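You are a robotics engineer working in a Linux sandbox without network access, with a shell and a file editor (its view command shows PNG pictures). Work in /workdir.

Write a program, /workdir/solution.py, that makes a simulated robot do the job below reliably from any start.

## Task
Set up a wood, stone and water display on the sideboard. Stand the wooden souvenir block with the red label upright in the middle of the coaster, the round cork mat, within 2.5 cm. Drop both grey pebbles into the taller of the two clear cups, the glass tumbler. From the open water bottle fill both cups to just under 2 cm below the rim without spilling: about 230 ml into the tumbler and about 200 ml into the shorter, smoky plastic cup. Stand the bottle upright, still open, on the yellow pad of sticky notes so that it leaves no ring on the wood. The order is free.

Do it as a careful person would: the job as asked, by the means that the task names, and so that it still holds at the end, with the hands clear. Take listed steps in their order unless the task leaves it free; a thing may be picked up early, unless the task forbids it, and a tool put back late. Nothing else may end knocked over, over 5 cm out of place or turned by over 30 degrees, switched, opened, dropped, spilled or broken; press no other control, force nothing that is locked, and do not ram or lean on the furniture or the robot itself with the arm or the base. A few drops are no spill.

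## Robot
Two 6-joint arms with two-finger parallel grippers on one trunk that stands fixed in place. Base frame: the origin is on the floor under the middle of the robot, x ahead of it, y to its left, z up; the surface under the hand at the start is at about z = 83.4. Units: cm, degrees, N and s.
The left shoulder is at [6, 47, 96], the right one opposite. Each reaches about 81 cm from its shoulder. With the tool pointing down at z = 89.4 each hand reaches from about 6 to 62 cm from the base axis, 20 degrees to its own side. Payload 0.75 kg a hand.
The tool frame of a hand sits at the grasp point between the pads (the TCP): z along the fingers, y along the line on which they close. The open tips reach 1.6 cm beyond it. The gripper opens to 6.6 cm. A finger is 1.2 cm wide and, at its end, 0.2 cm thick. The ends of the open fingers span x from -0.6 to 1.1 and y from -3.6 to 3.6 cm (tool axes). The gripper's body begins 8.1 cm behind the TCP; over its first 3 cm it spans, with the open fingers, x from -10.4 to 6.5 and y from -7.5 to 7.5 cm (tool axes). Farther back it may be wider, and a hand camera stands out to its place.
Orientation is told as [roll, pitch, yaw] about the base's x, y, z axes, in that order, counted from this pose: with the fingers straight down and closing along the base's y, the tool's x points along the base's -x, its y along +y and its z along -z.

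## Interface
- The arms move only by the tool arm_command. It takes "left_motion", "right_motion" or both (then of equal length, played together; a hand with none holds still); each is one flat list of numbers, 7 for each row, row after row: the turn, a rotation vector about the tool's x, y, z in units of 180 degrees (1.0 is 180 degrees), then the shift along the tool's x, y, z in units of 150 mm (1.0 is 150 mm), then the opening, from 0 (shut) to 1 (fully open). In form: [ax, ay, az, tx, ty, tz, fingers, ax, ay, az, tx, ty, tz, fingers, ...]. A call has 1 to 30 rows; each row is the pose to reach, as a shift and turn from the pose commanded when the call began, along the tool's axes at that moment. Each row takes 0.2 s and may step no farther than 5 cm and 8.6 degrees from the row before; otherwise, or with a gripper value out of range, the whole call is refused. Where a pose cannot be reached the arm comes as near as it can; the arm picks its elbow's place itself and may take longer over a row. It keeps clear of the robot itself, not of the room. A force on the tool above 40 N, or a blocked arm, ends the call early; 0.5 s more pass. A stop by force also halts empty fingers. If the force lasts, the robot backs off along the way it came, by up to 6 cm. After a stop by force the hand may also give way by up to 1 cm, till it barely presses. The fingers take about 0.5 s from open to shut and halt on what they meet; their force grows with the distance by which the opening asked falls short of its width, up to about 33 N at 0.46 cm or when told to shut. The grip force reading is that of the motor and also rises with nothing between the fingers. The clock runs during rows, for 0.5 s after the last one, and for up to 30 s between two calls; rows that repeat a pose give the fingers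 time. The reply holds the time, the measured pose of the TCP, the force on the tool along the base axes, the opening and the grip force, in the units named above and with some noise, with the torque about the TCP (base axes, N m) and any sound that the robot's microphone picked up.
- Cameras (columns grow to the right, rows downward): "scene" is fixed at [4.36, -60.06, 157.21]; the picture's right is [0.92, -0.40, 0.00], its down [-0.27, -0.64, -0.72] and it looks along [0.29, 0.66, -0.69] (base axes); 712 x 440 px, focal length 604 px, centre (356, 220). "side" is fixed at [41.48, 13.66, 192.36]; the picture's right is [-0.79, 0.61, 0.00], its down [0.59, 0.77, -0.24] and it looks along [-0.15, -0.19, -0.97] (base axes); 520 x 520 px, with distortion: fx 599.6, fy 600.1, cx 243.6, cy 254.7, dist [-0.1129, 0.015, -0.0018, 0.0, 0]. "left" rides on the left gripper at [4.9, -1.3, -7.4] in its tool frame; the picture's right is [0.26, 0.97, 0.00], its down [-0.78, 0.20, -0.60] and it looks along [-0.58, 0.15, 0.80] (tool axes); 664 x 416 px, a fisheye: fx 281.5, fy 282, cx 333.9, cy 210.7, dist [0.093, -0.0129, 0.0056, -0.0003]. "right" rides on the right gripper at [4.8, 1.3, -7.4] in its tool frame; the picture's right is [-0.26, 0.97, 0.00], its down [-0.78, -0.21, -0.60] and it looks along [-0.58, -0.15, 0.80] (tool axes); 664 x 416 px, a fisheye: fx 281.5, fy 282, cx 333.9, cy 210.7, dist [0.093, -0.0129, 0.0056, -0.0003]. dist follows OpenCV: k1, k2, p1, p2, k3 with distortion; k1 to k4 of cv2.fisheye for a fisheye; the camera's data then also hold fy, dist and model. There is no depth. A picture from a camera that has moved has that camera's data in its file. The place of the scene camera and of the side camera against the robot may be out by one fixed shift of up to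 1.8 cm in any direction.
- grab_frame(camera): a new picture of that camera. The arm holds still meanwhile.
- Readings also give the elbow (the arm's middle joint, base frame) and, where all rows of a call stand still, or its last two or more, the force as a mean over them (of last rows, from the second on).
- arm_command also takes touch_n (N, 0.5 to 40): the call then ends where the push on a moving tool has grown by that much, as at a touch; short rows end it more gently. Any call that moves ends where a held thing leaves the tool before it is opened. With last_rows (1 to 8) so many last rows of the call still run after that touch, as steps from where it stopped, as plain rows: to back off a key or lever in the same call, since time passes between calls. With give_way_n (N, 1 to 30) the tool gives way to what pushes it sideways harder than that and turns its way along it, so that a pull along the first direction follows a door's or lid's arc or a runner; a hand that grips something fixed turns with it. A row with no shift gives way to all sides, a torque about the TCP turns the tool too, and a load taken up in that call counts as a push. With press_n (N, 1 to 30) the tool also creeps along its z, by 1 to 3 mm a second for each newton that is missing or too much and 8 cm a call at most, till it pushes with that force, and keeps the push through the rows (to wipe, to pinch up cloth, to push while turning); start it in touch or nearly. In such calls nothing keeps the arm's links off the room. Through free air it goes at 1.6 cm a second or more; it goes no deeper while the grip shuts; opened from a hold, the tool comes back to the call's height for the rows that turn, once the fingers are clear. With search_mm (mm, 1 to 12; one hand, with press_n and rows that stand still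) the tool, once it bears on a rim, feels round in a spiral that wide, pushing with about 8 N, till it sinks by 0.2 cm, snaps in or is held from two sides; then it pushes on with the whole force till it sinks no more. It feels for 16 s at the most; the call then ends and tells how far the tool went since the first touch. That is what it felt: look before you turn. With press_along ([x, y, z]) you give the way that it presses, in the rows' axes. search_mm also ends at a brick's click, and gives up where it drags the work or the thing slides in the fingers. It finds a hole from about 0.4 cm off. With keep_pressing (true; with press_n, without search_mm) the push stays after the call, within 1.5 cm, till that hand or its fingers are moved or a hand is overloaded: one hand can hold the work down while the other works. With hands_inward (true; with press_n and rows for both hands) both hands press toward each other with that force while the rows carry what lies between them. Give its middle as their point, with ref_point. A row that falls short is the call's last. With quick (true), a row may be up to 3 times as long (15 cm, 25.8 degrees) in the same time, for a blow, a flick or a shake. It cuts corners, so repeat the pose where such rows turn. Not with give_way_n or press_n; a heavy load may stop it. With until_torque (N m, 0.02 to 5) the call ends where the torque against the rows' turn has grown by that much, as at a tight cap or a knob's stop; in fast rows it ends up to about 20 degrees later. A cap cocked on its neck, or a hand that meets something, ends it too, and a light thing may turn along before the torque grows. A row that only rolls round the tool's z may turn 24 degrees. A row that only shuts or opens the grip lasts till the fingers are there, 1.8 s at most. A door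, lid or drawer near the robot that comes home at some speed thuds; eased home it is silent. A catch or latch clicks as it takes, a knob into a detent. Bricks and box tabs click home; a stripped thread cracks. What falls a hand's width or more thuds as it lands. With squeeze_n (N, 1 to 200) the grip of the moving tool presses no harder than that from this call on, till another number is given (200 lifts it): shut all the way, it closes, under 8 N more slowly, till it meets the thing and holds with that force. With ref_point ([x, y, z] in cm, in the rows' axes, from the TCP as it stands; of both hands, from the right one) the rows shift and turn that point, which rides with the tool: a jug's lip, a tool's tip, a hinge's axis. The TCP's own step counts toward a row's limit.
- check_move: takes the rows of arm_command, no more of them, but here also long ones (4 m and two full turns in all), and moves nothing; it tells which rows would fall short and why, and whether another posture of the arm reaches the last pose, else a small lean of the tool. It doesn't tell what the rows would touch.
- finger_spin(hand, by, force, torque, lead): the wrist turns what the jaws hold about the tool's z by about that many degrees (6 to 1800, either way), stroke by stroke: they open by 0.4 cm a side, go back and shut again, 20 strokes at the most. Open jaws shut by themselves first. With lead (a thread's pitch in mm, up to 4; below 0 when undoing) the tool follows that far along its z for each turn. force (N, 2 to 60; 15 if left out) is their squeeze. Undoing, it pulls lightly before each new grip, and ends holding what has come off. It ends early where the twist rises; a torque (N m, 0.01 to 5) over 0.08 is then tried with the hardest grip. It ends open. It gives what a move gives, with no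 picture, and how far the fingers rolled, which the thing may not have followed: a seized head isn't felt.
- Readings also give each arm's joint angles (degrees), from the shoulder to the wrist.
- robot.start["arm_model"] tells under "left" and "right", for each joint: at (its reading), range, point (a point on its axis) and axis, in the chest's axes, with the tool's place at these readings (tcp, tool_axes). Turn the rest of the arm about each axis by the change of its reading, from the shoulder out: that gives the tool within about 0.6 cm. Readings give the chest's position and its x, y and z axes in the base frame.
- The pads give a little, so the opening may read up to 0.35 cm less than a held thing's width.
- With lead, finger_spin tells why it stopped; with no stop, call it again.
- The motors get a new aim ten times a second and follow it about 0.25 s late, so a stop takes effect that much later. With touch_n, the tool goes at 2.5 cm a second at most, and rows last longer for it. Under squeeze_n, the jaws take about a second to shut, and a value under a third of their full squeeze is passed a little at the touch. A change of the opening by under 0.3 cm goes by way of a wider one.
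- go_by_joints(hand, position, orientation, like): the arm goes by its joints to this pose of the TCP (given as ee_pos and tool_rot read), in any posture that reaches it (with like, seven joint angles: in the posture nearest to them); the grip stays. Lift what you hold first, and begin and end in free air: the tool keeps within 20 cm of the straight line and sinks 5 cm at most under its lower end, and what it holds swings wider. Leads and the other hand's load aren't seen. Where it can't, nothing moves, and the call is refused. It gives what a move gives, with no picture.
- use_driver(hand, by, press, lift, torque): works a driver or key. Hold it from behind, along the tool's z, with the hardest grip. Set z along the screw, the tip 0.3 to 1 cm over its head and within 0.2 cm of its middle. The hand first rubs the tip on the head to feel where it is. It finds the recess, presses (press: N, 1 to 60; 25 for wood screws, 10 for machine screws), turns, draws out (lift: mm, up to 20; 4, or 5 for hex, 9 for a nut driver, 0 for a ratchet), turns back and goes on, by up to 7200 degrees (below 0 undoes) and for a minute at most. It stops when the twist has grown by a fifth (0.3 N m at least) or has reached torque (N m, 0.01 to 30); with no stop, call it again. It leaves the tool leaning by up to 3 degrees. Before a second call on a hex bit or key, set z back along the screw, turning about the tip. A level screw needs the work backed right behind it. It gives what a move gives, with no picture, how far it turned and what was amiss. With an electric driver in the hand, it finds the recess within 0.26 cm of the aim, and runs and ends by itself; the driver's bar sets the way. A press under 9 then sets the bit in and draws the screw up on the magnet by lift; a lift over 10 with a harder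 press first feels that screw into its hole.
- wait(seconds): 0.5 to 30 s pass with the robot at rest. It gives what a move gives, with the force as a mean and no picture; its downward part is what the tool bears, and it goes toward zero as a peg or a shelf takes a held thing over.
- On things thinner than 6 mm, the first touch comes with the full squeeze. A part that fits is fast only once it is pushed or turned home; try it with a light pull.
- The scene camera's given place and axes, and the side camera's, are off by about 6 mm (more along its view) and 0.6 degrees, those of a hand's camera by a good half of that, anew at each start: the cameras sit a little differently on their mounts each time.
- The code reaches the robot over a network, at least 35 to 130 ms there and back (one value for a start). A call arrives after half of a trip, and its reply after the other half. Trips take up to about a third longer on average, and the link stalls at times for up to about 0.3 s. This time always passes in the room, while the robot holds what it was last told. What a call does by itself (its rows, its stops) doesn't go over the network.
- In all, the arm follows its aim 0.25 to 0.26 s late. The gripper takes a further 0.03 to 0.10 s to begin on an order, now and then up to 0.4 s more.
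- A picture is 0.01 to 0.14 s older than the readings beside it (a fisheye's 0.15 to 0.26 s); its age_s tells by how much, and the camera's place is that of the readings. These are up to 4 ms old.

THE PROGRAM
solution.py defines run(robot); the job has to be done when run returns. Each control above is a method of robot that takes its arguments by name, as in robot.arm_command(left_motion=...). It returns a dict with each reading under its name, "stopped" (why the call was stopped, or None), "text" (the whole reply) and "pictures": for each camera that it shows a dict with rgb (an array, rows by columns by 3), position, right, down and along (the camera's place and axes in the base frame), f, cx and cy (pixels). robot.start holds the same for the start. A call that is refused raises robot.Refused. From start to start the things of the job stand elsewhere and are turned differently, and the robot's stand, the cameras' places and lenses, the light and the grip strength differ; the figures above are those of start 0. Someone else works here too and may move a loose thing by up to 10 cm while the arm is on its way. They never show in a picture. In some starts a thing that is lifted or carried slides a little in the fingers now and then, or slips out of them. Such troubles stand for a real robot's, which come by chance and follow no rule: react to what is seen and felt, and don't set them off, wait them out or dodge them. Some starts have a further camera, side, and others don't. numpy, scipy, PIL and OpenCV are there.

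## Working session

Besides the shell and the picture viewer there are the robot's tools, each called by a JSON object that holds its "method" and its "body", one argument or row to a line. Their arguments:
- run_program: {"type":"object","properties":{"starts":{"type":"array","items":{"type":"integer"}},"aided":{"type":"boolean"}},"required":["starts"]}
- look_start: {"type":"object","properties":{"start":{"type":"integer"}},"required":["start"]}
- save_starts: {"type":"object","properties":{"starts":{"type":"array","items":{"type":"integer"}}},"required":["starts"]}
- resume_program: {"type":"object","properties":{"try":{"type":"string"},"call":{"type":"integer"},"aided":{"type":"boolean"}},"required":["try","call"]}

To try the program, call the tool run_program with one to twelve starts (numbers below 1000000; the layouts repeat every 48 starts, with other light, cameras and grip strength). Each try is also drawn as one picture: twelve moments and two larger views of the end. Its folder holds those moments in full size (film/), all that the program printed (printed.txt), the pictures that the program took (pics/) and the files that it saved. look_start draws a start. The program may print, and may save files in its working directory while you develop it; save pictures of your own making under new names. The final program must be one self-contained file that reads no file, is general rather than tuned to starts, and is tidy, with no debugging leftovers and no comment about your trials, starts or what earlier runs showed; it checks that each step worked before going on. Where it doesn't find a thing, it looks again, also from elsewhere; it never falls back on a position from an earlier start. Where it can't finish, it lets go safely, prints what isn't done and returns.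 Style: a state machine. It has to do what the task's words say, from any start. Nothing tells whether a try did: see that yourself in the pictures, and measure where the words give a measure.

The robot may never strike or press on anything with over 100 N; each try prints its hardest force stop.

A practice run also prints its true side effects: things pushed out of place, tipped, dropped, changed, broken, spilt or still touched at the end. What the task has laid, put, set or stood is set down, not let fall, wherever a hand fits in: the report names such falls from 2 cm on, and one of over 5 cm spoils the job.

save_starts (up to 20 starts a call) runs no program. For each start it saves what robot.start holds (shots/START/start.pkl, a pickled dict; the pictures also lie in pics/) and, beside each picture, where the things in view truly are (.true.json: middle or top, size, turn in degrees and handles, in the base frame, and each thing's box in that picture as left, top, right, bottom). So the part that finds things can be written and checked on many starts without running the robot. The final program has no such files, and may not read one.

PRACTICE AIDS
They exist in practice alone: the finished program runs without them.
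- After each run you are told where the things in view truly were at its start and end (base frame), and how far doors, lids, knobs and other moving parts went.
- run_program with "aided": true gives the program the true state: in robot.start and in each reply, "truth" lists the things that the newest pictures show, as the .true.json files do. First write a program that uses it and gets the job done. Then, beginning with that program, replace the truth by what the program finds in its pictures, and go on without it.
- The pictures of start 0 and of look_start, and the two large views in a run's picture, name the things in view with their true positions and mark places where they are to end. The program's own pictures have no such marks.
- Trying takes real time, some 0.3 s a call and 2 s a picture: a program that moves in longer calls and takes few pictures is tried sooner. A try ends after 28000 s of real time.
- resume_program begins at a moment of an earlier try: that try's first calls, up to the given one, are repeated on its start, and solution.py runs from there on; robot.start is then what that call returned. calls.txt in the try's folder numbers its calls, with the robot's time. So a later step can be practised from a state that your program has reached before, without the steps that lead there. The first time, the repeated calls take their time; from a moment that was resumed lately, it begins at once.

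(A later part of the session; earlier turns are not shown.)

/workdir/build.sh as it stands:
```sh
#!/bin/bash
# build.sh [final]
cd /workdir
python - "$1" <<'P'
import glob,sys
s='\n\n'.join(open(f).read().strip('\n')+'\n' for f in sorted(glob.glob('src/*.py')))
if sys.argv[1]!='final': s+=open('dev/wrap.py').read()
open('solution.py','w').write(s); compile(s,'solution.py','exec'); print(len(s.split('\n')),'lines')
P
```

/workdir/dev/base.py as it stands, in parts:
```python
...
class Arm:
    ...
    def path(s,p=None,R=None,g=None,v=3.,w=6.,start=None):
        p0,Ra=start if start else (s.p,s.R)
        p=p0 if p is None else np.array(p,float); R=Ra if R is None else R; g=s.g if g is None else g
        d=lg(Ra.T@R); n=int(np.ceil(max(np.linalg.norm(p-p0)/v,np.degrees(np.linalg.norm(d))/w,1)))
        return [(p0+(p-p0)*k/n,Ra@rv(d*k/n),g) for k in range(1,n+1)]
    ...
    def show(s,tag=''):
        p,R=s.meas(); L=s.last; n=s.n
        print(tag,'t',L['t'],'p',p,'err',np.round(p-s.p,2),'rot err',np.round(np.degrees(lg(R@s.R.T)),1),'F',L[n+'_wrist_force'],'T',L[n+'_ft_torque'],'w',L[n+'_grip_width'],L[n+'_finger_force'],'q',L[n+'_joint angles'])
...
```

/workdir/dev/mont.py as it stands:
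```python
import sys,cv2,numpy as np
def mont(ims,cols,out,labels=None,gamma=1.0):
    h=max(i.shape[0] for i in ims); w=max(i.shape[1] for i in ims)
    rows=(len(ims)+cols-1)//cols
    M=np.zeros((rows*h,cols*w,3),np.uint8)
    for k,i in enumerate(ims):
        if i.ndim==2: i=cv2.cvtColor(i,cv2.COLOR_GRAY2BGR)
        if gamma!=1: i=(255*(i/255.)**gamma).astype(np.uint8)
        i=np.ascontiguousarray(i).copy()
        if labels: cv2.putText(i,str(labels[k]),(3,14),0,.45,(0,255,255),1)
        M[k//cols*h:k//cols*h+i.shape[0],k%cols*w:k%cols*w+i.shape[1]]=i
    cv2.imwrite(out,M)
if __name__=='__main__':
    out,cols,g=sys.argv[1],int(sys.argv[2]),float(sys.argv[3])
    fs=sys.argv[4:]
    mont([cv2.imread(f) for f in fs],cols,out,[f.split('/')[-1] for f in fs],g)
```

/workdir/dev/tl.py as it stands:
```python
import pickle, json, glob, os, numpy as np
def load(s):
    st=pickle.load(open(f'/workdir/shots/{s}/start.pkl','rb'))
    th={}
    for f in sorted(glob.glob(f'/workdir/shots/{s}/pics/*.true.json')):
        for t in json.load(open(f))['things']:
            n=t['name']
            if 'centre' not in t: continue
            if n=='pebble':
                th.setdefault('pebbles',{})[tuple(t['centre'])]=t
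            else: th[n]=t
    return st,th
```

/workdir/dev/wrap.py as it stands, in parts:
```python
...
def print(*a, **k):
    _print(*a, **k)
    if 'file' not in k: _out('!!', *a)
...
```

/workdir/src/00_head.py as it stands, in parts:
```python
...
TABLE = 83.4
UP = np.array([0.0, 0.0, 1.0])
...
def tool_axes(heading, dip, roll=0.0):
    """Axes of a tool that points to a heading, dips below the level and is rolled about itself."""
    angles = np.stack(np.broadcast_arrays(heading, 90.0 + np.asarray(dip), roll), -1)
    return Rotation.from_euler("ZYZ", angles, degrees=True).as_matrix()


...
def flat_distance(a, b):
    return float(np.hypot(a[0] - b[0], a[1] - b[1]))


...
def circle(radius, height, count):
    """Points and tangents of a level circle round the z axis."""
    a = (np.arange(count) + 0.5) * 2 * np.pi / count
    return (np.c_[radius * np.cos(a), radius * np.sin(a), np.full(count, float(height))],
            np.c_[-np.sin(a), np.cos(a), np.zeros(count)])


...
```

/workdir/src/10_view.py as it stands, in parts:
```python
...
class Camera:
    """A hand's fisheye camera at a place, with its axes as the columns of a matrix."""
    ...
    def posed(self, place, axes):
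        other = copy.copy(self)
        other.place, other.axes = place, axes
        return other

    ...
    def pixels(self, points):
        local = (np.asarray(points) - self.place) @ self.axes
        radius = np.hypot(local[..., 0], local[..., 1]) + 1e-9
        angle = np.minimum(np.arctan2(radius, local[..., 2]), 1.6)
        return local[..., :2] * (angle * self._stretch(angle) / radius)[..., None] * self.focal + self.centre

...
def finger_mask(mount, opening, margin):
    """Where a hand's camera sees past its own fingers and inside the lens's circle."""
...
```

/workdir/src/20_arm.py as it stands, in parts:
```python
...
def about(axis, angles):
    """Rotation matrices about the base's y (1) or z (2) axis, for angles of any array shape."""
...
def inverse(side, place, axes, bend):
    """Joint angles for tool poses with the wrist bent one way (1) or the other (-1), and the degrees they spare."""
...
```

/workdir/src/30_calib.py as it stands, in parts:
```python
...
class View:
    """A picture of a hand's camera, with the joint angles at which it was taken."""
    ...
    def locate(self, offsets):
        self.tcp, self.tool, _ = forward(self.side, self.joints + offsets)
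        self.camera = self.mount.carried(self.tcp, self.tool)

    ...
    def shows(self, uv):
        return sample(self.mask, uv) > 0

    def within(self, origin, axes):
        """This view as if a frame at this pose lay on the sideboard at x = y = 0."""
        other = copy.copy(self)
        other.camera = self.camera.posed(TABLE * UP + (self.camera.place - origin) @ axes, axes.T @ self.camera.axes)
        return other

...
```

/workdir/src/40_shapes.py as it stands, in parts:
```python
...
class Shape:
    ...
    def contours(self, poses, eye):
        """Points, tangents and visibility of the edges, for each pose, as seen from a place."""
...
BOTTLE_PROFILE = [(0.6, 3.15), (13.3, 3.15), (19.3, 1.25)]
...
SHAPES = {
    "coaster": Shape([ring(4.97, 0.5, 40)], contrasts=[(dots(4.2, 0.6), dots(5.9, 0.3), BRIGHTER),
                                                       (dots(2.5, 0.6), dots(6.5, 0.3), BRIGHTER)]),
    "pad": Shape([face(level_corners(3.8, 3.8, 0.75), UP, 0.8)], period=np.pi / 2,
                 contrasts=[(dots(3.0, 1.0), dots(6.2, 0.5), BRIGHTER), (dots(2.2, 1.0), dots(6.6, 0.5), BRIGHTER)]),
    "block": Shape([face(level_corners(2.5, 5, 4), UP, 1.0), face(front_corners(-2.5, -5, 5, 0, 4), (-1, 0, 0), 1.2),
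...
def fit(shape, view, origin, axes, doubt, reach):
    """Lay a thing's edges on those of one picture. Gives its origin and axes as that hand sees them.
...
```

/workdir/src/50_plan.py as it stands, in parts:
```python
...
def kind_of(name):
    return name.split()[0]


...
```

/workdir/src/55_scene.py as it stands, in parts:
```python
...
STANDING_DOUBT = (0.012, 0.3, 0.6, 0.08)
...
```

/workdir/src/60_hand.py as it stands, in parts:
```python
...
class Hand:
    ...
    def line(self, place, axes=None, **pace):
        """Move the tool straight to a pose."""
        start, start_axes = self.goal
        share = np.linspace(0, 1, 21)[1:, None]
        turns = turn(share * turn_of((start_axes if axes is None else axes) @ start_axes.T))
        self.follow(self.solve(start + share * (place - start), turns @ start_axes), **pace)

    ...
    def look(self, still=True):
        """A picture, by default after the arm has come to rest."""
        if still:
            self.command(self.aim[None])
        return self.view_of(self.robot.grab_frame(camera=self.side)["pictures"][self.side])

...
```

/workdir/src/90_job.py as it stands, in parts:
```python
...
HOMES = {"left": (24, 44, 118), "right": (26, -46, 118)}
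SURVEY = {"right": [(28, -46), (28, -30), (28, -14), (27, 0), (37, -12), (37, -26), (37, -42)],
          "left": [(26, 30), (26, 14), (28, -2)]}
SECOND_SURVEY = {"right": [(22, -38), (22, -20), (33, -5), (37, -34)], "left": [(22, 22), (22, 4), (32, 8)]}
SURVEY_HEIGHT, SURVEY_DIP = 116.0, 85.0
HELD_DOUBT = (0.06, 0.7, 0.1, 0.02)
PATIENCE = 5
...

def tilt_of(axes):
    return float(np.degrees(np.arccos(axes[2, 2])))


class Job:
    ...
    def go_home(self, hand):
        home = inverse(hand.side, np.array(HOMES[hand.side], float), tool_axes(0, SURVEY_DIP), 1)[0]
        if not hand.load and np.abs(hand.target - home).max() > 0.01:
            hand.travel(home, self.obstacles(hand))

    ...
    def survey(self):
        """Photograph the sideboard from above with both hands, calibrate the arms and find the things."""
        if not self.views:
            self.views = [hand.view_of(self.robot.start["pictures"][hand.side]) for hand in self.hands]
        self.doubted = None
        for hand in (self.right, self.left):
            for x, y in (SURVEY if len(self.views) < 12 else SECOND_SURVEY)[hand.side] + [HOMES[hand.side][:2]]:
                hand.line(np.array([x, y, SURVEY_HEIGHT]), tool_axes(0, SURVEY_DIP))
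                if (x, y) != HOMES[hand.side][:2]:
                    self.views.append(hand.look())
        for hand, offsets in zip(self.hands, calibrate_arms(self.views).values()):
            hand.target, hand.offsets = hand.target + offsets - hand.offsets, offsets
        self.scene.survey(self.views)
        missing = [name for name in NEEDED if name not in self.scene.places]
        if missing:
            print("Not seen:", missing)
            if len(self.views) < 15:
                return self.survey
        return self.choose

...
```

```bash
cd /workdir && cat > /tmp/a.py <<'E'
exec(open('/workdir/dev/lib.py').read())
for side in SURVEY:
    for xy in SURVEY[side]+SECOND_SURVEY[side]+[HOMES[side][:2]]:
        print(side,xy,[(d,z,int(inverse(side,np.array([*xy,z]),tool_axes(0,d),1)[1])) for d,z in((85,116),(80,116),(75,116),(85,114),(85,118))])
E
python /tmp/a.py; cat runs/008_start2/dev.txt | head -5
```

```text
right (28, -46) [(85, 116, 20), (80, 116, 25), (75, 116, 29), (85, 114, 24), (85, 118, 17)]
right (28, -30) [(85, 116, 21), (80, 116, 25), (75, 116, 29), (85, 114, 25), (85, 118, 17)]
right (28, -14) [(85, 116, 16), (80, 116, 20), (75, 116, 23), (85, 114, 21), (85, 118, 11)]
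right (27, 0) [(85, 116, -17), (80, 116, -17), (75, 116, -17), (85, 114, -17), (85, 118, -17)]
right (37, -12) [(85, 116, -17), (80, 116, 3), (75, 116, 12), (85, 114, 6), (85, 118, -17)]
right (37, -26) [(85, 116, 19), (80, 116, 25), (75, 116, 30), (85, 114, 24), (85, 118, 15)]
right (37, -42) [(85, 116, 22), (80, 116, 28), (75, 116, 33), (85, 114, 26), (85, 118, 18)]
right (22, -38) [(85, 116, 18), (80, 116, 21), (75, 116, 24), (85, 114, 21), (85, 118, 14)]
right (22, -20) [(85, 116, 20), (80, 116, 22), (75, 116, 25), (85, 114, 24), (85, 118, 15)]
right (33, -5) [(85, 116, -17), (80, 116, -17), (75, 116, -17), (85, 114, -17), (85, 118, -17)]
right (37, -34) [(85, 116, 22), (80, 116, 27), (75, 116, 32), (85, 114, 26), (85, 118, 17)]
right (26, -46) [(85, 116, 19), (80, 116, 24), (75, 116, 28), (85, 114, 23), (85, 118, 16)]
left (26, 30) [(85, 116, 21), (80, 116, 24), (75, 116, 28), (85, 114, 25), (85, 118, 17)]
left (26, 14) [(85, 116, 17), (80, 116, 20), (75, 116, 23), (85, 114, 21), (85, 118, 12)]
left (28, -2) [(85, 116, -17), (80, 116, -17), (75, 116, -17), (85, 114, -17), (85, 118, -17)]
left (22, 22) [(85, 116, 20), (80, 116, 23), (75, 116, 25), (85, 114, 24), (85, 118, 16)]
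left (22, 4) [(85, 116, -7), (80, 116, 0), (75, 116, 6), (85, 114, 8), (85, 118, -17)]
left (32, 8) [(85, 116, -17), (80, 116, -1), (75, 116, 7), (85, 114, 4), (85, 118, -17)]
left (24, 44) [(85, 116, 18), (80, 116, 22), (75, 116, 26), (85, 114, 22), (85, 118, 14)]
  0   0.0 == survey None
  9   7.4 !! Trouble: the right arm cannot reach there.
  9   7.4 == recover None
  9   7.4 == survey None
 18  15.5 !! Trouble: the right arm cannot reach there.
```

```bash
cd /workdir && python - <<'E'
def sub(f,a,b):
    s=open(f).read(); assert s.count(a)==1,(f,a,s.count(a)); open(f,'w').write(s.replace(a,b))
s=open('src/90_job.py').read()
a=s.index('HOMES ='); b=s.index('HELD_DOUBT')
s=s[:a]+'''# Poses high over the sideboard: x, y and z of the TCP, and the tool's heading and dip.
HOMES = {"left": (24, 44, 117, 0, 85), "right": (26, -46, 117, 0, 85)}
SURVEY = {"right": [(28, -46, 116, 0, 85), (28, -30, 116, 0, 85), (28, -14, 116, 0, 85), (26, -2, 114, 20, 80),
                    (36, -13, 114, 0, 85), (37, -26, 115, 0, 88), (37, -42, 115, 0, 88)],
          "left": [(26, 30, 116, 0, 85), (26, 14, 116, 0, 85), (26, 2, 114, -20, 80)]}
SECOND_SURVEY = {"right": [(20, -38, 113, 15, 80), (20, -20, 113, 0, 80), (31, -9, 113, -30, 85), (35, -34, 113, 30, 85)],
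                 "left": [(20, 22, 113, 0, 80), (20, 5, 113, -20, 80), (31, 9, 113, -30, 85)]}
'''+s[b:]
open('src/90_job.py','w').write(s)
sub('src/90_job.py','''def tilt_of(axes):''','''def pose_of(values):
    return np.array(values[:3], float), tool_axes(*values[3:])


def tilt_of(axes):''')
sub('src/90_job.py','inverse(hand.side, np.array(HOMES[hand.side], float), tool_axes(0, SURVEY_DIP), 1)[0]','inverse(hand.side, *pose_of(HOMES[hand.side]), 1)[0]')
sub('src/90_job.py','''            for x, y in (SURVEY if len(self.views) < 12 else SECOND_SURVEY)[hand.side] + [HOMES[hand.side][:2]]:
                hand.line(np.array([x, y, SURVEY_HEIGHT]), tool_axes(0, SURVEY_DIP))
                if (x, y) != HOMES[hand.side][:2]:
                    self.views.append(hand.look())
''','''            for values in (SURVEY if len(self.views) < 12 else SECOND_SURVEY)[hand.side]:
                hand.line(*pose_of(values))
                self.views.append(hand.look())
            hand.line(*pose_of(HOMES[hand.side]))
''')
sub('src/90_job.py','np.abs(hand.target - home).max() > 0.01','np.abs(hand.target - home).max() > 0.15')
E
cat > /tmp/a.py <<'E'
exec(open('/workdir/dev/lib.py').read())
for side in SURVEY:
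    for v in SURVEY[side]+SECOND_SURVEY[side]+[HOMES[side]]:
        print(side,v,int(inverse(side,*pose_of(v),1)[1]))
E
python /tmp/a.py; ./build.sh
```

```text
right (28, -46, 116, 0, 85) 20
right (28, -30, 116, 0, 85) 21
right (28, -14, 116, 0, 85) 16
right (26, -2, 114, 20, 80) -3
right (36, -13, 114, 0, 85) 14
right (37, -26, 115, 0, 88) 19
right (37, -42, 115, 0, 88) 21
right (20, -38, 113, 15, 80) 25
right (20, -20, 113, 0, 80) 28
right (31, -9, 113, -30, 85) 12
right (35, -34, 113, 30, 85) 28
right (26, -46, 117, 0, 85) 17
left (26, 30, 116, 0, 85) 21
left (26, 14, 116, 0, 85) 17
left (26, 2, 114, -20, 80) -3
left (20, 22, 113, 0, 80) 28
left (20, 5, 113, -20, 80) 23
left (31, 9, 113, -30, 85) 19
left (24, 44, 117, 0, 85) 16
1778 lines
```

```bash
cd /workdir && sed -i 's/(26, -2, 114, 20, 80)/(26, -3, 113, 10, 78)/; s/(26, 2, 114, -20, 80)/(26, 3, 113, -10, 78)/' src/90_job.py && python /tmp/a.py | grep ' 78)'; ./build.sh
```

```text
right (26, -3, 113, 10, 78) 10
left (26, 3, 113, -10, 78) 10
1778 lines
```

{"method": "run_program", "body": {
  "starts": [2,101],
  "aided": true
}}

```text
start 2: the program ran to its end; ended at 412 s after 331 calls; force stops 0; side effects: none; picture: runs/009_start2/film.png
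truly, at the start (base frame, cm): wooden souvenir block middle [37.5, -4.0, 89.7], turned -90.0 degrees; coaster top [31.8, 14.3, 84.0], turned 135.0 degrees; pebble middle [33.6, -25.3, 84.1], turned 179.0 degrees; tumbler middle [30.2, -15.6, 88.0], turned 93.0 degrees; pebble middle [50.9, -22.8, 84.1], turned 171.0 degrees; water bottle middle [41.0, -31.5, 94.1], turned 73.0 degrees; clear pen cup middle [47.6, -10.4, 87.2], turned -127.0 degrees; sticky notes middle [52.5, -34.8, 83.9], turned -63.0 degrees; right light bar button middle [52.2, -49.3, 95.6], slid to -0.0 (shut 0.0, open 0.3); model ship middle [45.3, 68.0, 103.6], turned -90.0 degrees; lid middle [47.0, -43.4, 84.1], turned -90.0 degrees; forest picture block middle [39.5, 59.7, 87.4], turned -90.0 degrees; keepsake chest lid middle [50.4, 16.4, 95.4], turned to -0.0 degrees (shut 0.0, open 92.0); camera middle [48.5, 12.0, 101.1], turned -90.0 degrees
truly, at the end (base frame, cm): wooden souvenir block middle [37.5, -4.0, 89.7], turned -90.0 degrees; coaster top [31.8, 14.3, 84.0], turned 135.0 degrees; pebble middle [30.2, -15.8, 85.3], turned -180.0 degrees; tumbler middle [30.2, -15.6, 88.0], turned 93.0 degrees; pebble middle [28.3, -14.4, 85.5], turned -69.0 degrees; water bottle middle [41.0, -31.5, 94.1], turned 73.0 degrees; clear pen cup middle [47.6, -10.4, 87.2], turned -127.0 degrees; sticky notes middle [52.5, -34.8, 83.9], turned -63.0 degrees; right light bar button middle [52.2, -49.3, 95.6], slid to -0.0 (shut 0.0, open 0.3); model ship middle [45.3, 68.0, 103.6], turned -90.0 degrees; forest picture block middle [39.5, 59.7, 87.4], turned -90.0 degrees; lid middle [47.0, -43.4, 84.1], turned -90.0 degrees; keepsake chest lid middle [50.4, 16.4, 95.4], turned to -0.0 degrees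 (shut 0.0, open 92.0); camera middle [48.5, 12.0, 101.1], turned -90.0 degrees
truly, parts that move: right light bar button slides from 0 (shut) to 3 (open) mm: -0 at the start, -0 to -0 on the way, -0 at the end; keepsake chest lid turns from 0 (shut) to 92 (open) degrees: -0 at the start, -0 to -0 on the way, -0 at the end; keepsake chest drawer slides from 0 (shut) to 90 (open) mm: 0 at the start, 0 to 0 on the way, 0 at the end; sideboard drawer slides from 0 (shut) to 195 (open) mm: 0 at the start, 0 to 0 on the way, 0 at the end
Trouble: the right arm cannot reach there.
Trouble: the right arm cannot reach there.
Trouble: the block is not where it was.
Trouble: the right arm cannot reach there.
Trouble: the right arm cannot reach there.
Trouble: the bottle is not where it was.
Trouble: the bottle is not where it was.
Trouble: the bottle is not where it was.
Trouble: the bottle is not where it was.
Trouble: the bottle is not where it was.
Trouble: the bottle is not where it was.
Trouble: the bottle is not where it was.
Trouble: the bottle is not where it was.
Trouble: the bottle is not where it was.
Trouble: the bottle is not where it was.
Trouble: the bottle is not where it was.
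Trouble: the bottle is not where it was.
Trouble: the bottle is not where it was.
Trouble: the bottle is not where it was.
Trouble: the bottle is not where it was.
Not done: stand the block on the coaster.
Not done: fill the tumbler.
Not done: fill the plastic cup.
Not done: stand the bottle on the pad.

start 101: the program ran to its end; ended at 465 s after 358 calls; force stops 0; side effects: souvenir is still touched; picture: runs/009_start101/film.png
truly, at the start (base frame, cm): wooden souvenir block middle [41.3, 13.1, 89.7], turned -90.0 degrees; coaster top [36.8, 28.5, 84.0], turned -77.0 degrees; pebble middle [34.2, -10.1, 84.1], turned -154.0 degrees; tumbler middle [39.0, -2.4, 88.0], turned -90.0 degrees; pebble middle [40.4, -17.1, 84.1], turned -147.0 degrees; water bottle middle [38.4, -24.2, 94.1], turned 115.0 degrees; clear pen cup middle [49.4, -2.9, 87.2], turned 27.0 degrees; sticky notes middle [52.8, -20.1, 83.9], turned -63.0 degrees; camera middle [53.5, 25.0, 101.1], turned -90.0 degrees; brass trophy middle [55.0, 13.7, 93.1], turned -90.0 degrees; coaster middle [36.8, 28.5, 83.7], turned -77.0 degrees; keepsake chest lid middle [55.4, 29.4, 95.4], turned to -0.0 degrees (shut 0.0, open 92.0); lid middle [52.0, -30.4, 84.1], turned -90.0 degrees; keepsake chest drawer middle [53.6, 29.4, 85.7], slid to 0.0 (shut 0.0, open 9.0); sideboard drawer middle [44.1, 15.8, 73.6], slid to 0.0 (shut 0.0, open 19.5); keepsake chest middle [55.7, 29.4, 89.0], turned -90.0 degrees
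truly, at the end (base frame, cm): wooden souvenir block middle [37.0, 26.8, 91.3], turned -88.0 degrees; coaster top [36.8, 28.5, 84.0], turned -77.0 degrees; pebble middle [38.4, -3.2, 85.2], turned 50.0 degrees; tumbler middle [39.0, -2.4, 88.0], turned -90.0 degrees; pebble middle [37.2, -1.3, 85.3], turned 85.0 degrees; water bottle middle [38.4, -24.2, 94.1], turned 115.0 degrees; clear pen cup middle [49.4, -2.9, 87.2], turned 27.0 degrees; sticky notes middle [52.8, -20.1, 83.9], turned -63.0 degrees; coaster middle [36.8, 28.5, 83.7], turned -77.0 degrees; camera middle [53.5, 25.0, 101.1], turned -90.0 degrees; keepsake chest lid middle [55.4, 29.4, 95.4], turned to -0.0 degrees (shut 0.0, open 92.0); keepsake chest drawer middle [53.6, 29.4, 85.7], slid to 0.0 (shut 0.0, open 9.0); keepsake chest middle [55.7, 29.4, 89.0], turned -90.0 degrees; brass trophy middle [55.0, 13.7, 93.1], turned -90.0 degrees; sideboard drawer middle [44.1, 15.8, 73.6], slid to 0.0 (shut 0.0, open 19.5); forest picture block middle [44.5, 59.7, 87.4], turned -90.0 degrees
truly, parts that move: keepsake chest lid turns from 0 (shut) to 92 (open) degrees: -0 at the start, -0 to -0 on the way, -0 at the end; keepsake chest drawer slides from 0 (shut) to 90 (open) mm: 0 at the start, 0 to 0 on the way, 0 at the end; sideboard drawer slides from 0 (shut) to 195 (open) mm: 0 at the start, 0 to 0 on the way, 0 at the end; right light bar button slides from 0 (shut) to 3 (open) mm: -0 at the start, -0 to -0 on the way, -0 at the end
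Trouble: the block is not where it was.
Trouble: the block is not where it was.
Trouble: the block is not where it was.
Trouble: the coaster is not where it was.
Trouble: the coaster is not where it was.
Trouble: the bottle is not where it was.
Trouble: the bottle is not where it was.
Trouble: the bottle is not where it was.
Trouble: the bottle is not where it was.
Trouble: the bottle is not where it was.
Trouble: the bottle is not where it was.
Trouble: the bottle is not where it was.
Trouble: the bottle is not where it was.
Trouble: the bottle is not where it was.
Trouble: the bottle is not where it was.
Trouble: the bottle is not where it was.
Trouble: the bottle is not where it was.
Trouble: the bottle is not where it was.
Trouble: the bottle is not where it was.
Trouble: the bottle is not where it was.
Not done: stand the block on the coaster.
Not done: fill the tumbler.
Not done: fill the plastic cup.
Not done: stand the bottle on the pad.
```

```bash
cd /workdir && cut -c1-250 runs/009_start2/dev.txt | head -75; tail -1 runs/009_start2/dev.txt
```

```text
  0   0.0 == survey None
 32  28.0     wall 0.65@[ 58.5 -25. ] coaster 0.85[ 0.1 -0.2] block 0.71[-0.1  0.2] trophy 0.49[-0.6 -0.3] chest 0.72[ 0.1 -0.2] bottle 0.66[-0.1 -0. ] tumbler 0.56[-0.1 -0.2] cup 0.62[0.  0.2] pad 0.70[0.  0.1] lid 0.69[-0.1  0. ] pebble 1 0.63[-0.1
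 32  28.0    offsets [array([-0.2, -0.3, -0.1,  1.5, -0.4,  0.6]), array([-0.1,  0. , -0.2,  0.7,  0. , -2.1])]
 32  28.0 == pick_block block
 32  28.0    choice grasp the block cost 3.4 [21.   1.2] q [ 40.  11.  91.  26.  61. -59.]
 35  46.3    spot block v12 right range 27 scores [(0.46, 4.1), (0.45, 0.6), (0.44, 5.5)] err [-0.15  0.54  0.21] yaw -180 tilt 0.2
 35  46.3 !! Trouble: the right arm cannot reach there.
 35  46.3 == recover block
 35  46.3 !! Trouble: the right arm cannot reach there.
 35  46.3 == recover block
 35  46.3 == pick_block block
 35  46.3    choice grasp the block cost 3.1 [10.   1.2] q [ 42.  16.  92.  45.  48. -72.]
 38  48.8    spot block v13 right range 21 scores [] NONE
 38  48.8 !! Trouble: the block is not where it was.
 38  48.8 == recover block
 38  48.8    choice look for the block cost 0.2 [97.5 70.  30. ] q [ 39.  12.  77.  17.  81. -60.]
 41  51.6    spot block v14 right range 32 scores [(0.5, 0.5), (0.49, 0.6)] err [-0.11  0.56 -0.09] yaw 3 tilt 0.9
 41  51.6 == pick_block block
 41  51.6    choice grasp the block cost 3.1 [21.   1.2] q [ 40.  12.  88.  27.  63. -62.]
 44  53.8    spot block v15 right range 26 scores [(0.44, 0.6)] err [-0.14  0.56  0.1 ] yaw -180 tilt 0.1
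 44  53.8 !! Trouble: the right arm cannot reach there.
 44  53.8 == recover block
 44  53.8 !! Trouble: the right arm cannot reach there.
 44  53.8 == recover block
 44  53.8 == pick_pebble pebble 1
 44  53.8    choice grasp the pebble cost 2.5 [-37.5  80.  180. ] q [  34.   29.   74.  -10.   74. -106.]
 48  59.3    spot pebble 1 v16 right range 17 scores [(0.75, 0.4), (0.3, 7.6), (0.29, 6.5), (0.26, 12.0)] err [-0.24  0.18  0.13] yaw -0 tilt 0.0
 52  62.4    spot pebble 1 v17 right range 13 scores [(0.74, 0.3)] err [-0.24  0.14  0.19] yaw -0 tilt 0.0
 59  68.3    touch_down right err [-0.02 -0.03  0.1 ] 0.2deg F [-13.  -8.   7.] w 4.54 above [-0.02 -0.03  0.  ]
 60  70.3    grasp right err [ 0.06 -0.07  0.06] 0.4deg F [ 7.  6. 14.] w 2.06
 62  73.1 == drop_pebble pebble 1
 62  73.1    choice reach into the tumbler cost 0.2 [150.  90.] q [ 53.   7.  93.   0.  80. -97.]
 65  76.0    spot tumbler v18 right range 23 scores [(0.6, 0.5), (0.32, 8.0)] err [-0.35  0.37 -0.22] yaw 0 tilt 0.3
 69  81.5    release right err [0.07 0.   0.04] 0.6deg F [1. 1. 1.] w 3.04
 72  84.4    TRUTH MOVED pebble2.0 [30.7, -15.9, 97.7] -> [28.3, -14.4, 85.5] tilt 114
 72  84.4 == pick_pebble pebble 2
 72  84.4    choice grasp the pebble cost 3.1 [112.5  90.    0. ] q [ 39.   3. 112.   0.  65. -73.]
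 76  89.0    spot pebble 2 v20 right range 17 scores [(0.66, 0.6), (0.65, 8.6), (0.45, 6.2)] err [-0.51  0.25 -0.11] yaw 0 tilt 0.0
 81  92.8    spot pebble 2 v21 right range 13 scores [(0.59, 0.6)] err [-0.51  0.3  -0.16] yaw 0 tilt 0.0
 87  98.0    touch_down right err [ 0.04 -0.05  0.09] 0.3deg F [-6. -6. 12.] w 4.54 above [ 0.04 -0.05  0.29]
 88 100.1    grasp right err [-0.04 -0.07  0.09] 0.1deg F [-6. -4. 15.] w 2.37
 90 103.0 == drop_pebble pebble 2
 90 103.0    choice reach into the tumbler cost 0.1 [120.  90.] q [ 54.   9.  91.   0.  80. -66.]
 93 105.6    spot tumbler v22 right range 24 scores [(0.49, 0.3), (0.32, 7.6)] err [-0.27  0.27  0.13] yaw 0 tilt 0.2
 97 111.5    release right err [ 0.17 -0.08 -0.04] 0.4deg F [-0.  2.  0.] w 3.41
100 114.4    TRUTH MOVED pebble3.0 [30.1, -15.7, 98.8] -> [30.2, -15.8, 85.3] tilt 0
100 114.4 == pick_bottle tumbler
100 114.4    choice grasp the bottle cost 0.0 -0.52 q [ 70.   8. 127. 104. -90. -44.]
106 125.2    spot bottle v24 right range 20 scores [(0.43, 0.2), (0.34, 2.3), (0.3, 2.7)] err [-0.3   0.07  0.02] yaw -0 tilt 0.5
113 131.5    spot bottle v25 right range 15 scores [] NONE
113 131.5 !! Trouble: the bottle is not where it was.
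113 131.5 == recover tumbler
115 134.5    choice look for the bottle cost 0.4 [-22.5  70.   30. ] q [  52.  -11.   96.  161.  -90. -107.]
118 139.5    spot bottle v26 right range 36 scores [(0.56, 0.1), (0.42, 2.6), (0.35, 2.5), (0.33, 7.2)] err [-0.28  0.22  0.21] yaw -0 tilt 0.1
118 139.5 == pick_bottle tumbler
118 139.5    choice grasp the bottle cost 0.0 -0.52 q [ 70.   8. 127. 104. -90. -44.]
121 143.9    spot bottle v27 right range 21 scores [(0.44, 0.1), (0.34, 2.9), (0.31, 2.5)] err [-0.29  0.03 -0.  ] yaw 0 tilt 0.5
128 150.3    spot bottle v28 right range 15 scores [] NONE
128 150.3 !! Trouble: the bottle is not where it was.
128 150.3 == recover tumbler
130 153.3    choice look for the bottle cost 0.4 [-22.5  70.   30. ] q [  52.  -11.   96.  161.  -90. -107.]
133 158.3    spot bottle v29 right range 36 scores [(0.55, 0.0), (0.39, 2.6), (0.34, 7.2), (0.33, 3.5)] err [-0.26  0.16  0.08] yaw -0 tilt 0.1
133 158.3 == pick_bottle tumbler
133 158.3    choice grasp the bottle cost 0.0 -0.52 q [ 70.   8. 127. 104. -90. -44.]
136 162.8    spot bottle v30 right range 21 scores [(0.44, 0.2), (0.36, 2.6), (0.31, 2.5)] err [-0.28  0.02  0.01] yaw -0 tilt 0.6
143 169.1    spot bottle v31 right range 15 scores [] NONE
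143 169.1 !! Trouble: the bottle is not where it was.
143 169.1 == recover tumbler
145 172.1    choice look for the bottle cost 0.4 [-22.5  70.   30. ] q [  52.  -11.   96.  161.  -90. -107.]
148 177.0    spot bottle v32 right range 36 scores [(0.56, 0.2), (0.38, 2.3), (0.34, 2.4), (0.34, 7.2)] err [-0.22  0.18  0.06] yaw -0 tilt 0.3
148 177.0 == pick_bottle tumbler
148 177.0    choice grasp the bottle cost 0.0 -0.52 q [ 70.   8. 127. 104. -90. -44.]
151 181.5    spot bottle v33 right range 21 scores [(0.44, 0.3), (0.36, 2.6), (0.31, 2.6)] err [-0.37  0.1  -0.06] yaw -0 tilt 0.5
158 187.9    spot bottle v34 right range 15 scores [] NONE
158 187.9 !! Trouble: the bottle is not where it was.
331 412.1 real 729 s, cpu 37 s, pictures 69
```

```bash
cd /workdir && cut -c1-250 runs/009_start101/dev.txt | head -52; tail -1 runs/009_start101/dev.txt
```

```text
  0   0.0 == survey None
 32  32.2     wall 0.53@[ 62.8 -25. ] coaster 0.87[ 0.  -0.3] block 0.72[ 0.1 -0.1] trophy 0.58[-0.5 -0.5] chest 0.59[ 0.  -0.5] bottle 0.68[-0.2 -0.1] tumbler 0.54[-0.1 -0.2] cup 0.55[0.2 0. ] pad 0.80[-0.  -0.3] lid 0.62[ 0.1 -0.4] pebble 1 0.57[-0
 32  32.2    offsets [array([ 0. , -0.4,  0. ,  0.8, -0.4, -0. ]), array([-0.7, -0.3,  0.1,  1.2,  1.1,  0.9])]
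 32  32.2 == pick_block block
 32  32.2    choice grasp the block cost 3.4 [14.   1.2] q [ 40.  21.  70.  12.  79. -51.]
 35  53.0    spot block v12 left range 25 scores [(0.43, 4.3)] err [-4.3   0.38  0.05] yaw 178 tilt 0.0
 35  53.0 !! Trouble: the block is not where it was.
 35  53.0 == recover block
 35  53.0    choice look for the block cost 0.2 [-97.5  70.   30. ] q [ 25.  -0.  93.  19.  82. -75.]
 38  56.5    spot block v13 left range 33 scores [(0.67, 0.3)] err [-0.2  -0.27  0.08] yaw 0 tilt 1.1
 38  56.5 == pick_block block
 38  56.5    choice grasp the block cost 3.2 [14.   1.2] q [ 40.  21.  71.  12.  79. -51.]
 41  59.6    spot block v14 left range 25 scores [] NONE
 41  59.6 !! Trouble: the block is not where it was.
 41  59.6 == recover block
 41  59.6    choice look for the block cost 0.1 [-90.  70.  30.] q [ 24.   3.  89.  18.  80. -68.]
 44  63.2    spot block v15 left range 32 scores [] NONE
 44  63.2    choice look for the block cost 0.7 [ 0. 70. 30.] q [ 63.   5.  87. -18.  80.  65.]
 47  68.6    spot block v16 left range 33 scores [(0.66, 0.0)] err [ 0.17 -0.03 -0.25] yaw -1 tilt 0.2
 47  68.6 == pick_block block
 47  68.6    choice grasp the block cost 3.3 [15.   1.2] q [ 40.  21.  70.  12.  79. 128.]
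 50  73.8    spot block v17 left range 27 scores [(0.48, 0.2)] err [ 0.03  0.02 -0.09] yaw 1 tilt 0.8
 55  78.2    spot block v18 left range 24 scores [] NONE
 55  78.2 !! Trouble: the block is not where it was.
 55  78.2 == recover block
 56  79.8    choice look for the block cost 0.3 [30. 70. 30.] q [ 64.  24.  60. -20.  98.  92.]
 59  84.2    spot block v19 left range 33 scores [(0.65, 0.2)] err [ 0.13 -0.09 -0.02] yaw 0 tilt 0.5
 59  84.2 == pick_block block
 59  84.2    choice grasp the block cost 3.2 [17.   1.2] q [ 46.  34.  48.   0.  99. 137.]
 62  88.4    spot block v20 left range 28 scores [(0.52, 0.1)] err [ 0.05 -0.21  0.21] yaw 0 tilt 0.8
 69  94.2    spot block v21 left range 24 scores [(0.45, 0.2)] err [ 0.08  0.24 -0.3 ] yaw 2 tilt 0.7
 72  98.3    grasp left err [ 0.01 -0.02 -0.05] 0.2deg F [-1.  1.  0.] w 1.46
 75 101.8 == place_block block
 75 101.8    choice set the block down cost 0.0 0.03 q [ 36.   6. 101.  -1.  72. 128.]
 79 106.6    held v22 seen-grip [-0.04 -0.48  0.16] [-0.5  1.  -2.9] tilt 0.4 true tilt 4 centre err [0.04 1.17 2.23]
 81 107.6    spot coaster v23 left range 23 scores [] NONE
 81 107.6 !! Trouble: the coaster is not where it was.
 81 107.6 == recover block
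 81 107.6    choice look for the coaster cost 2.5 [97.5 50.  36. ] q [ 50.  37.  54.  32.  63. -55.]
 84 113.4    spot coaster v24 right range 37 scores [(0.6, 0.0)] err [ 0.14 -0.16  0.11] yaw -0 tilt 0.2
 84 113.4 == place_block block
 85 118.4    choice set the block down cost 0.0 0.03 q [ 36.   6. 101.  -1.  72. 128.]
 88 120.3    held v25 seen-grip [-0.54  0.41  0.48] [0.9 1.8 2.4] tilt 0.3 true tilt 4 centre err [0.02 1.11 2.16]
 90 121.3    spot coaster v26 left range 23 scores [] NONE
 90 121.3 !! Trouble: the coaster is not where it was.
 90 121.3 == recover block
 90 121.3    choice look for the coaster cost 2.5 [97.5 50.  36. ] q [ 50.  38.  53.  32.  64. -55.]
 93 127.2    spot coaster v27 right range 36 scores [(0.6, 0.2), (0.52, 1.1)] err [ 0.16 -0.23  0.14] yaw -0 tilt 0.3
 93 127.2 == pick_pebble pebble 1
 93 127.2    choice grasp the pebble cost 11.1 [-52.5  60.  180. ] q [ 59.  30.  79. -28.  83. -62.]
 97 133.7    spot pebble 1 v28 right range 18 scores [(0.72, 0.2), (0.46, 11.7), (0.29, 2.8), (0.28, 7.7)] err [-0.02  0.06  0.12] yaw 0 tilt 0.1
101 137.1    spot pebble 1 v29 right range 14 scores [(0.71, 0.1)] err [-0.02  0.04  0.14] yaw 0 tilt 0.1
358 465.3 real 981 s, cpu 40 s, pictures 81
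```

```bash
cd /workdir && cat >> dev/lib.py <<'E'
TRUE_NAMES = {'block': 'wooden souvenir block', 'bottle': 'water bottle', 'cup': 'clear pen cup', 'pad': 'sticky notes', 'trophy': 'brass trophy', 'chest': 'keepsake chest'}
class Run:
    def __init__(s,d):
        s.d=d=glob.glob('/workdir/runs/'+d)[0]; s.log=pickle.load(open(d+'/log.pkl','rb')); s.recs=s.log['views']; s.start=int(d.split('start')[1]); s.name=d.split('/')[-1]
        s.files=[f for f in sorted(glob.glob(d+'/pics/*.png')) if not os.path.basename(f).startswith('000')]; s.events=s.log['events']
    def view(s,i):
        r=s.recs[i]; f=s.files[r['pic']] if r['pic']>=0 else s.d+'/pics/000_%s.png'%r['side']
        m=Camera.__new__(Camera); m.__dict__.update(r['mount'])
        v=View(r['side'],r['joints'],m,np.ascontiguousarray(cv2.imread(f)[:,:,::-1]),finger_mask(m,r['width'],4)); v.locate(r['offsets']); v.rec=r; v.number=i
        if 'place' in r: v.camera=v.camera.posed(r['place'],r['axes']); v.tool=r['axes']@m.axes.T; v.tcp=r['place']-v.tool@m.place
        return v
    def survey(s): return [s.view(i) for i,r in enumerate(s.recs) if 'place' in r]
def true_frame(v,name,near=None):
    c=[t for t in v.rec['truth'] or [] if t['name']==TRUE_NAMES.get(name,kind_of(name)) and 'centre' in t]
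    if not c: return None
    near=v.rec['places'].get(name,c[0]['centre']) if near is None else near
    t=min(c,key=lambda t:flat_distance(t['centre'],near)); p=np.array(t['centre'][:2]+[t['foot_top_z'][0]],float); a=about(2,np.radians(t['yaw']+90*(name=='block')))
    if name=='block': p+=a@[0,.9,0]
    return p,a
def overlay(v,name=None,frame=None,im=None,col=(0,255,0),k=1):
    if im is None:
        im=(255*(v.rgb[:,:,::-1]/255.)**.75).astype(np.uint8); im=cv2.resize(im,None,fx=k,fy=k,interpolation=cv2.INTER_CUBIC)
    if name and frame:
        cam=v.within(*frame).camera; P,T,seen=SHAPES[kind_of(name)].contours(np.zeros((1,3)),cam.place); uv=cam.pixels(P[0][seen[0]])
        for p in uv[v.shows(uv)]: cv2.circle(im,tuple(int((c+.5)*k) for c in p),1,col,-1)
    return im
E
cat > dev/show.py <<'E'
# show.py run:view:name ...   green = truth, red = result
exec(open('/workdir/dev/lib.py').read())
ims=[];lab=[]
for a in sys.argv[2:]:
    d,vs,n=a.split(':'); R=Run(d)
    for i in map(int,vs.split(',')):
        v=R.view(i); im=overlay(v,n,true_frame(v,n) if n else None)
        for e in R.events:
            if e.get('view')==i and e['kind']=='spot' and e['result']: overlay(v,e['name'],e['result'],im,(0,0,255))
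            if e.get('view')==i and e['kind']=='held': overlay(v,e['name'],(v.tcp+v.tool@e['seen'][0],v.tool@e['seen'][1]),im,(0,0,255))
        ims.append(im); lab.append('%s v%d'%(R.name,i))
if os.path.exists('v/a.png'): os.remove('v/a.png')
mont(ims,int(sys.argv[1]),'v/a.png',lab)
E
python dev/show.py 3 009_start2:12,13:block 009_start101:12,17,18,21,22:block 009_start2:24,25:bottle
```

```text
(no output)
```

View /workdir/v/a.png

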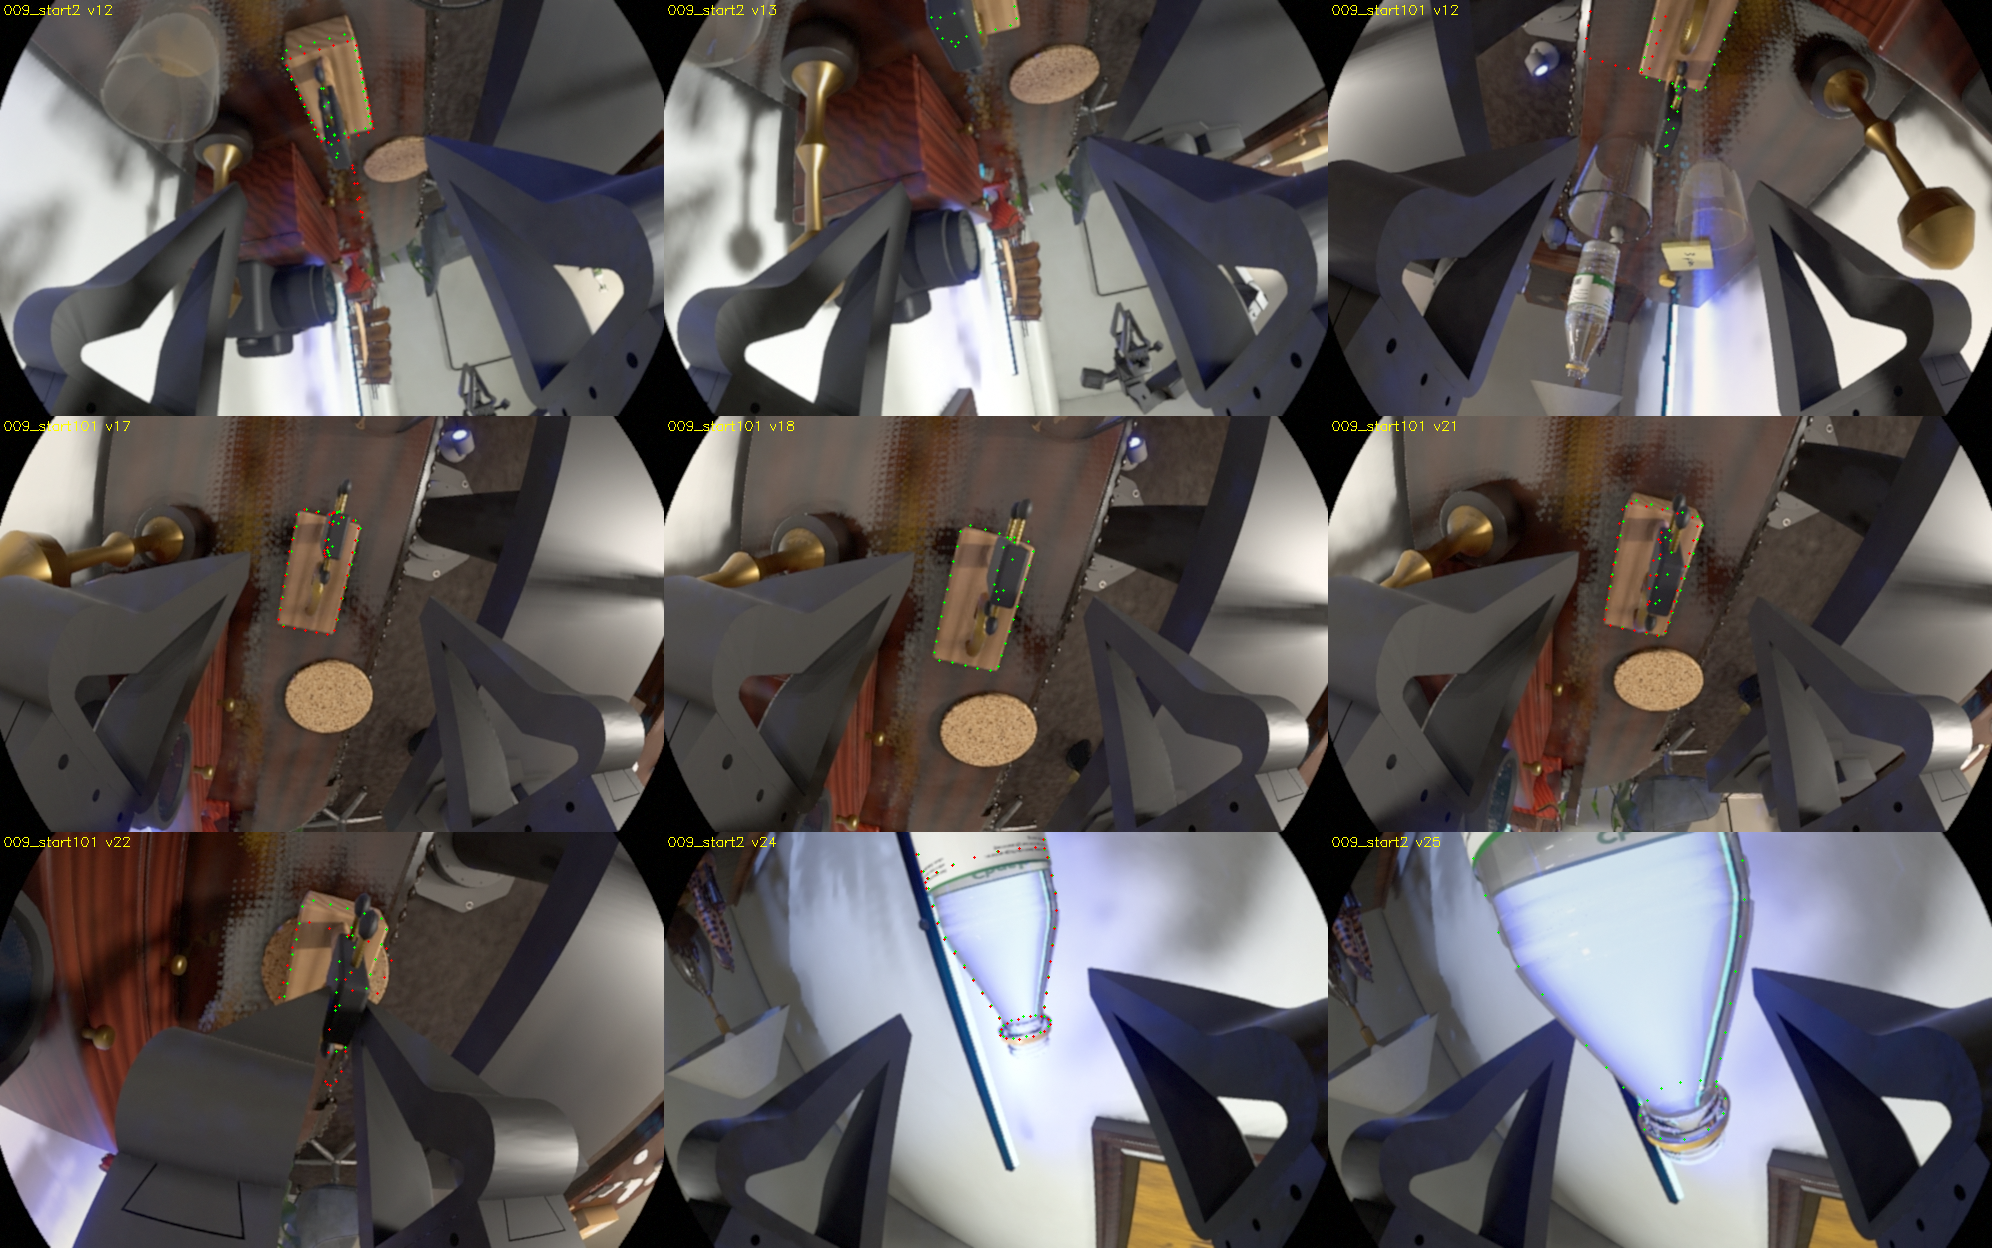

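```bash
cd /workdir && cat > dev/t23.py <<'E'
exec(open('/workdir/dev/lib.py').read())
ims=[];k=36
for d,vs in(('009_start2',(24,25,26)),('009_start101',None)):
    R=Run(d)
    if vs is None: vs=[e['view'] for e in R.events if e['kind']=='spot' and e['name']=='bottle'][:3]
    for i in vs:
        v=R.view(i); o,a=true_frame(v,'bottle'); o,a=fit(SHAPES['bottle'],v,o,np.eye(3),STANDING_DOUBT,.5); cam=v.within(o,a).camera
        e=cam.place-TABLE*UP; D=np.hypot(*e[:2]); tw=e*[1,1,0]/D; sd=np.cross(UP,tw)
        H=np.arange(22.5,-.5,-1/k)[:,None]; X=np.arange(-4,4,1/k)[None]; r=np.abs(X); fl=np.where((H>13.3)&(H<19.3),-1.9/6,0); c=np.clip((r+fl*(e[2]-H))/D,-1,1)
        P=TABLE*UP+H[...,None]*UP+(r*c)[...,None]*tw+(X*np.sqrt(1-c*c))[...,None]*sd
        im=cv2.remap(v.rgb[:,:,::-1].copy(),cam.pixels(P).astype(np.float32),None,cv2.INTER_CUBIC)
        for h in np.arange(0,22,.5):
            rr=np.interp(h,*zip(*BOTTLE_PROFILE))
            for s in(-1,1): cv2.circle(im,(int((4+s*rr)*k),int((22.5-h)*k)),1,(0,0,255),-1)
            if h%1==0: cv2.putText(im,'%d'%h,(0,int((22.5-h)*k)+4),0,.35,(0,200,0),1)
        ims.append(im); print(d,i,o-true_frame(v,'bottle')[0],e)
mont(ims,6,'v/a.png',None,1)
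E
rm -f v/a.png; python dev/t23.py
```

```text
009_start2 24 [-0.28  0.05  0.02] [-13.03   8.46  13.05]
009_start2 25 [ 0.14 -0.19  0.05] [-6.1   5.27 13.45]
009_start2 26 [-0.28  0.22  0.21] [-15.54   9.25  30.84]
009_start101 36 [-0.33 -0.25 -0.05] [-9.34 13.31 14.05]
009_start101 37 [-0.19 -0.23 -0.05] [-4.44  7.03 13.7 ]
009_start101 38 [-0.56  0.06  0.25] [-9.06 15.84 30.85]
```

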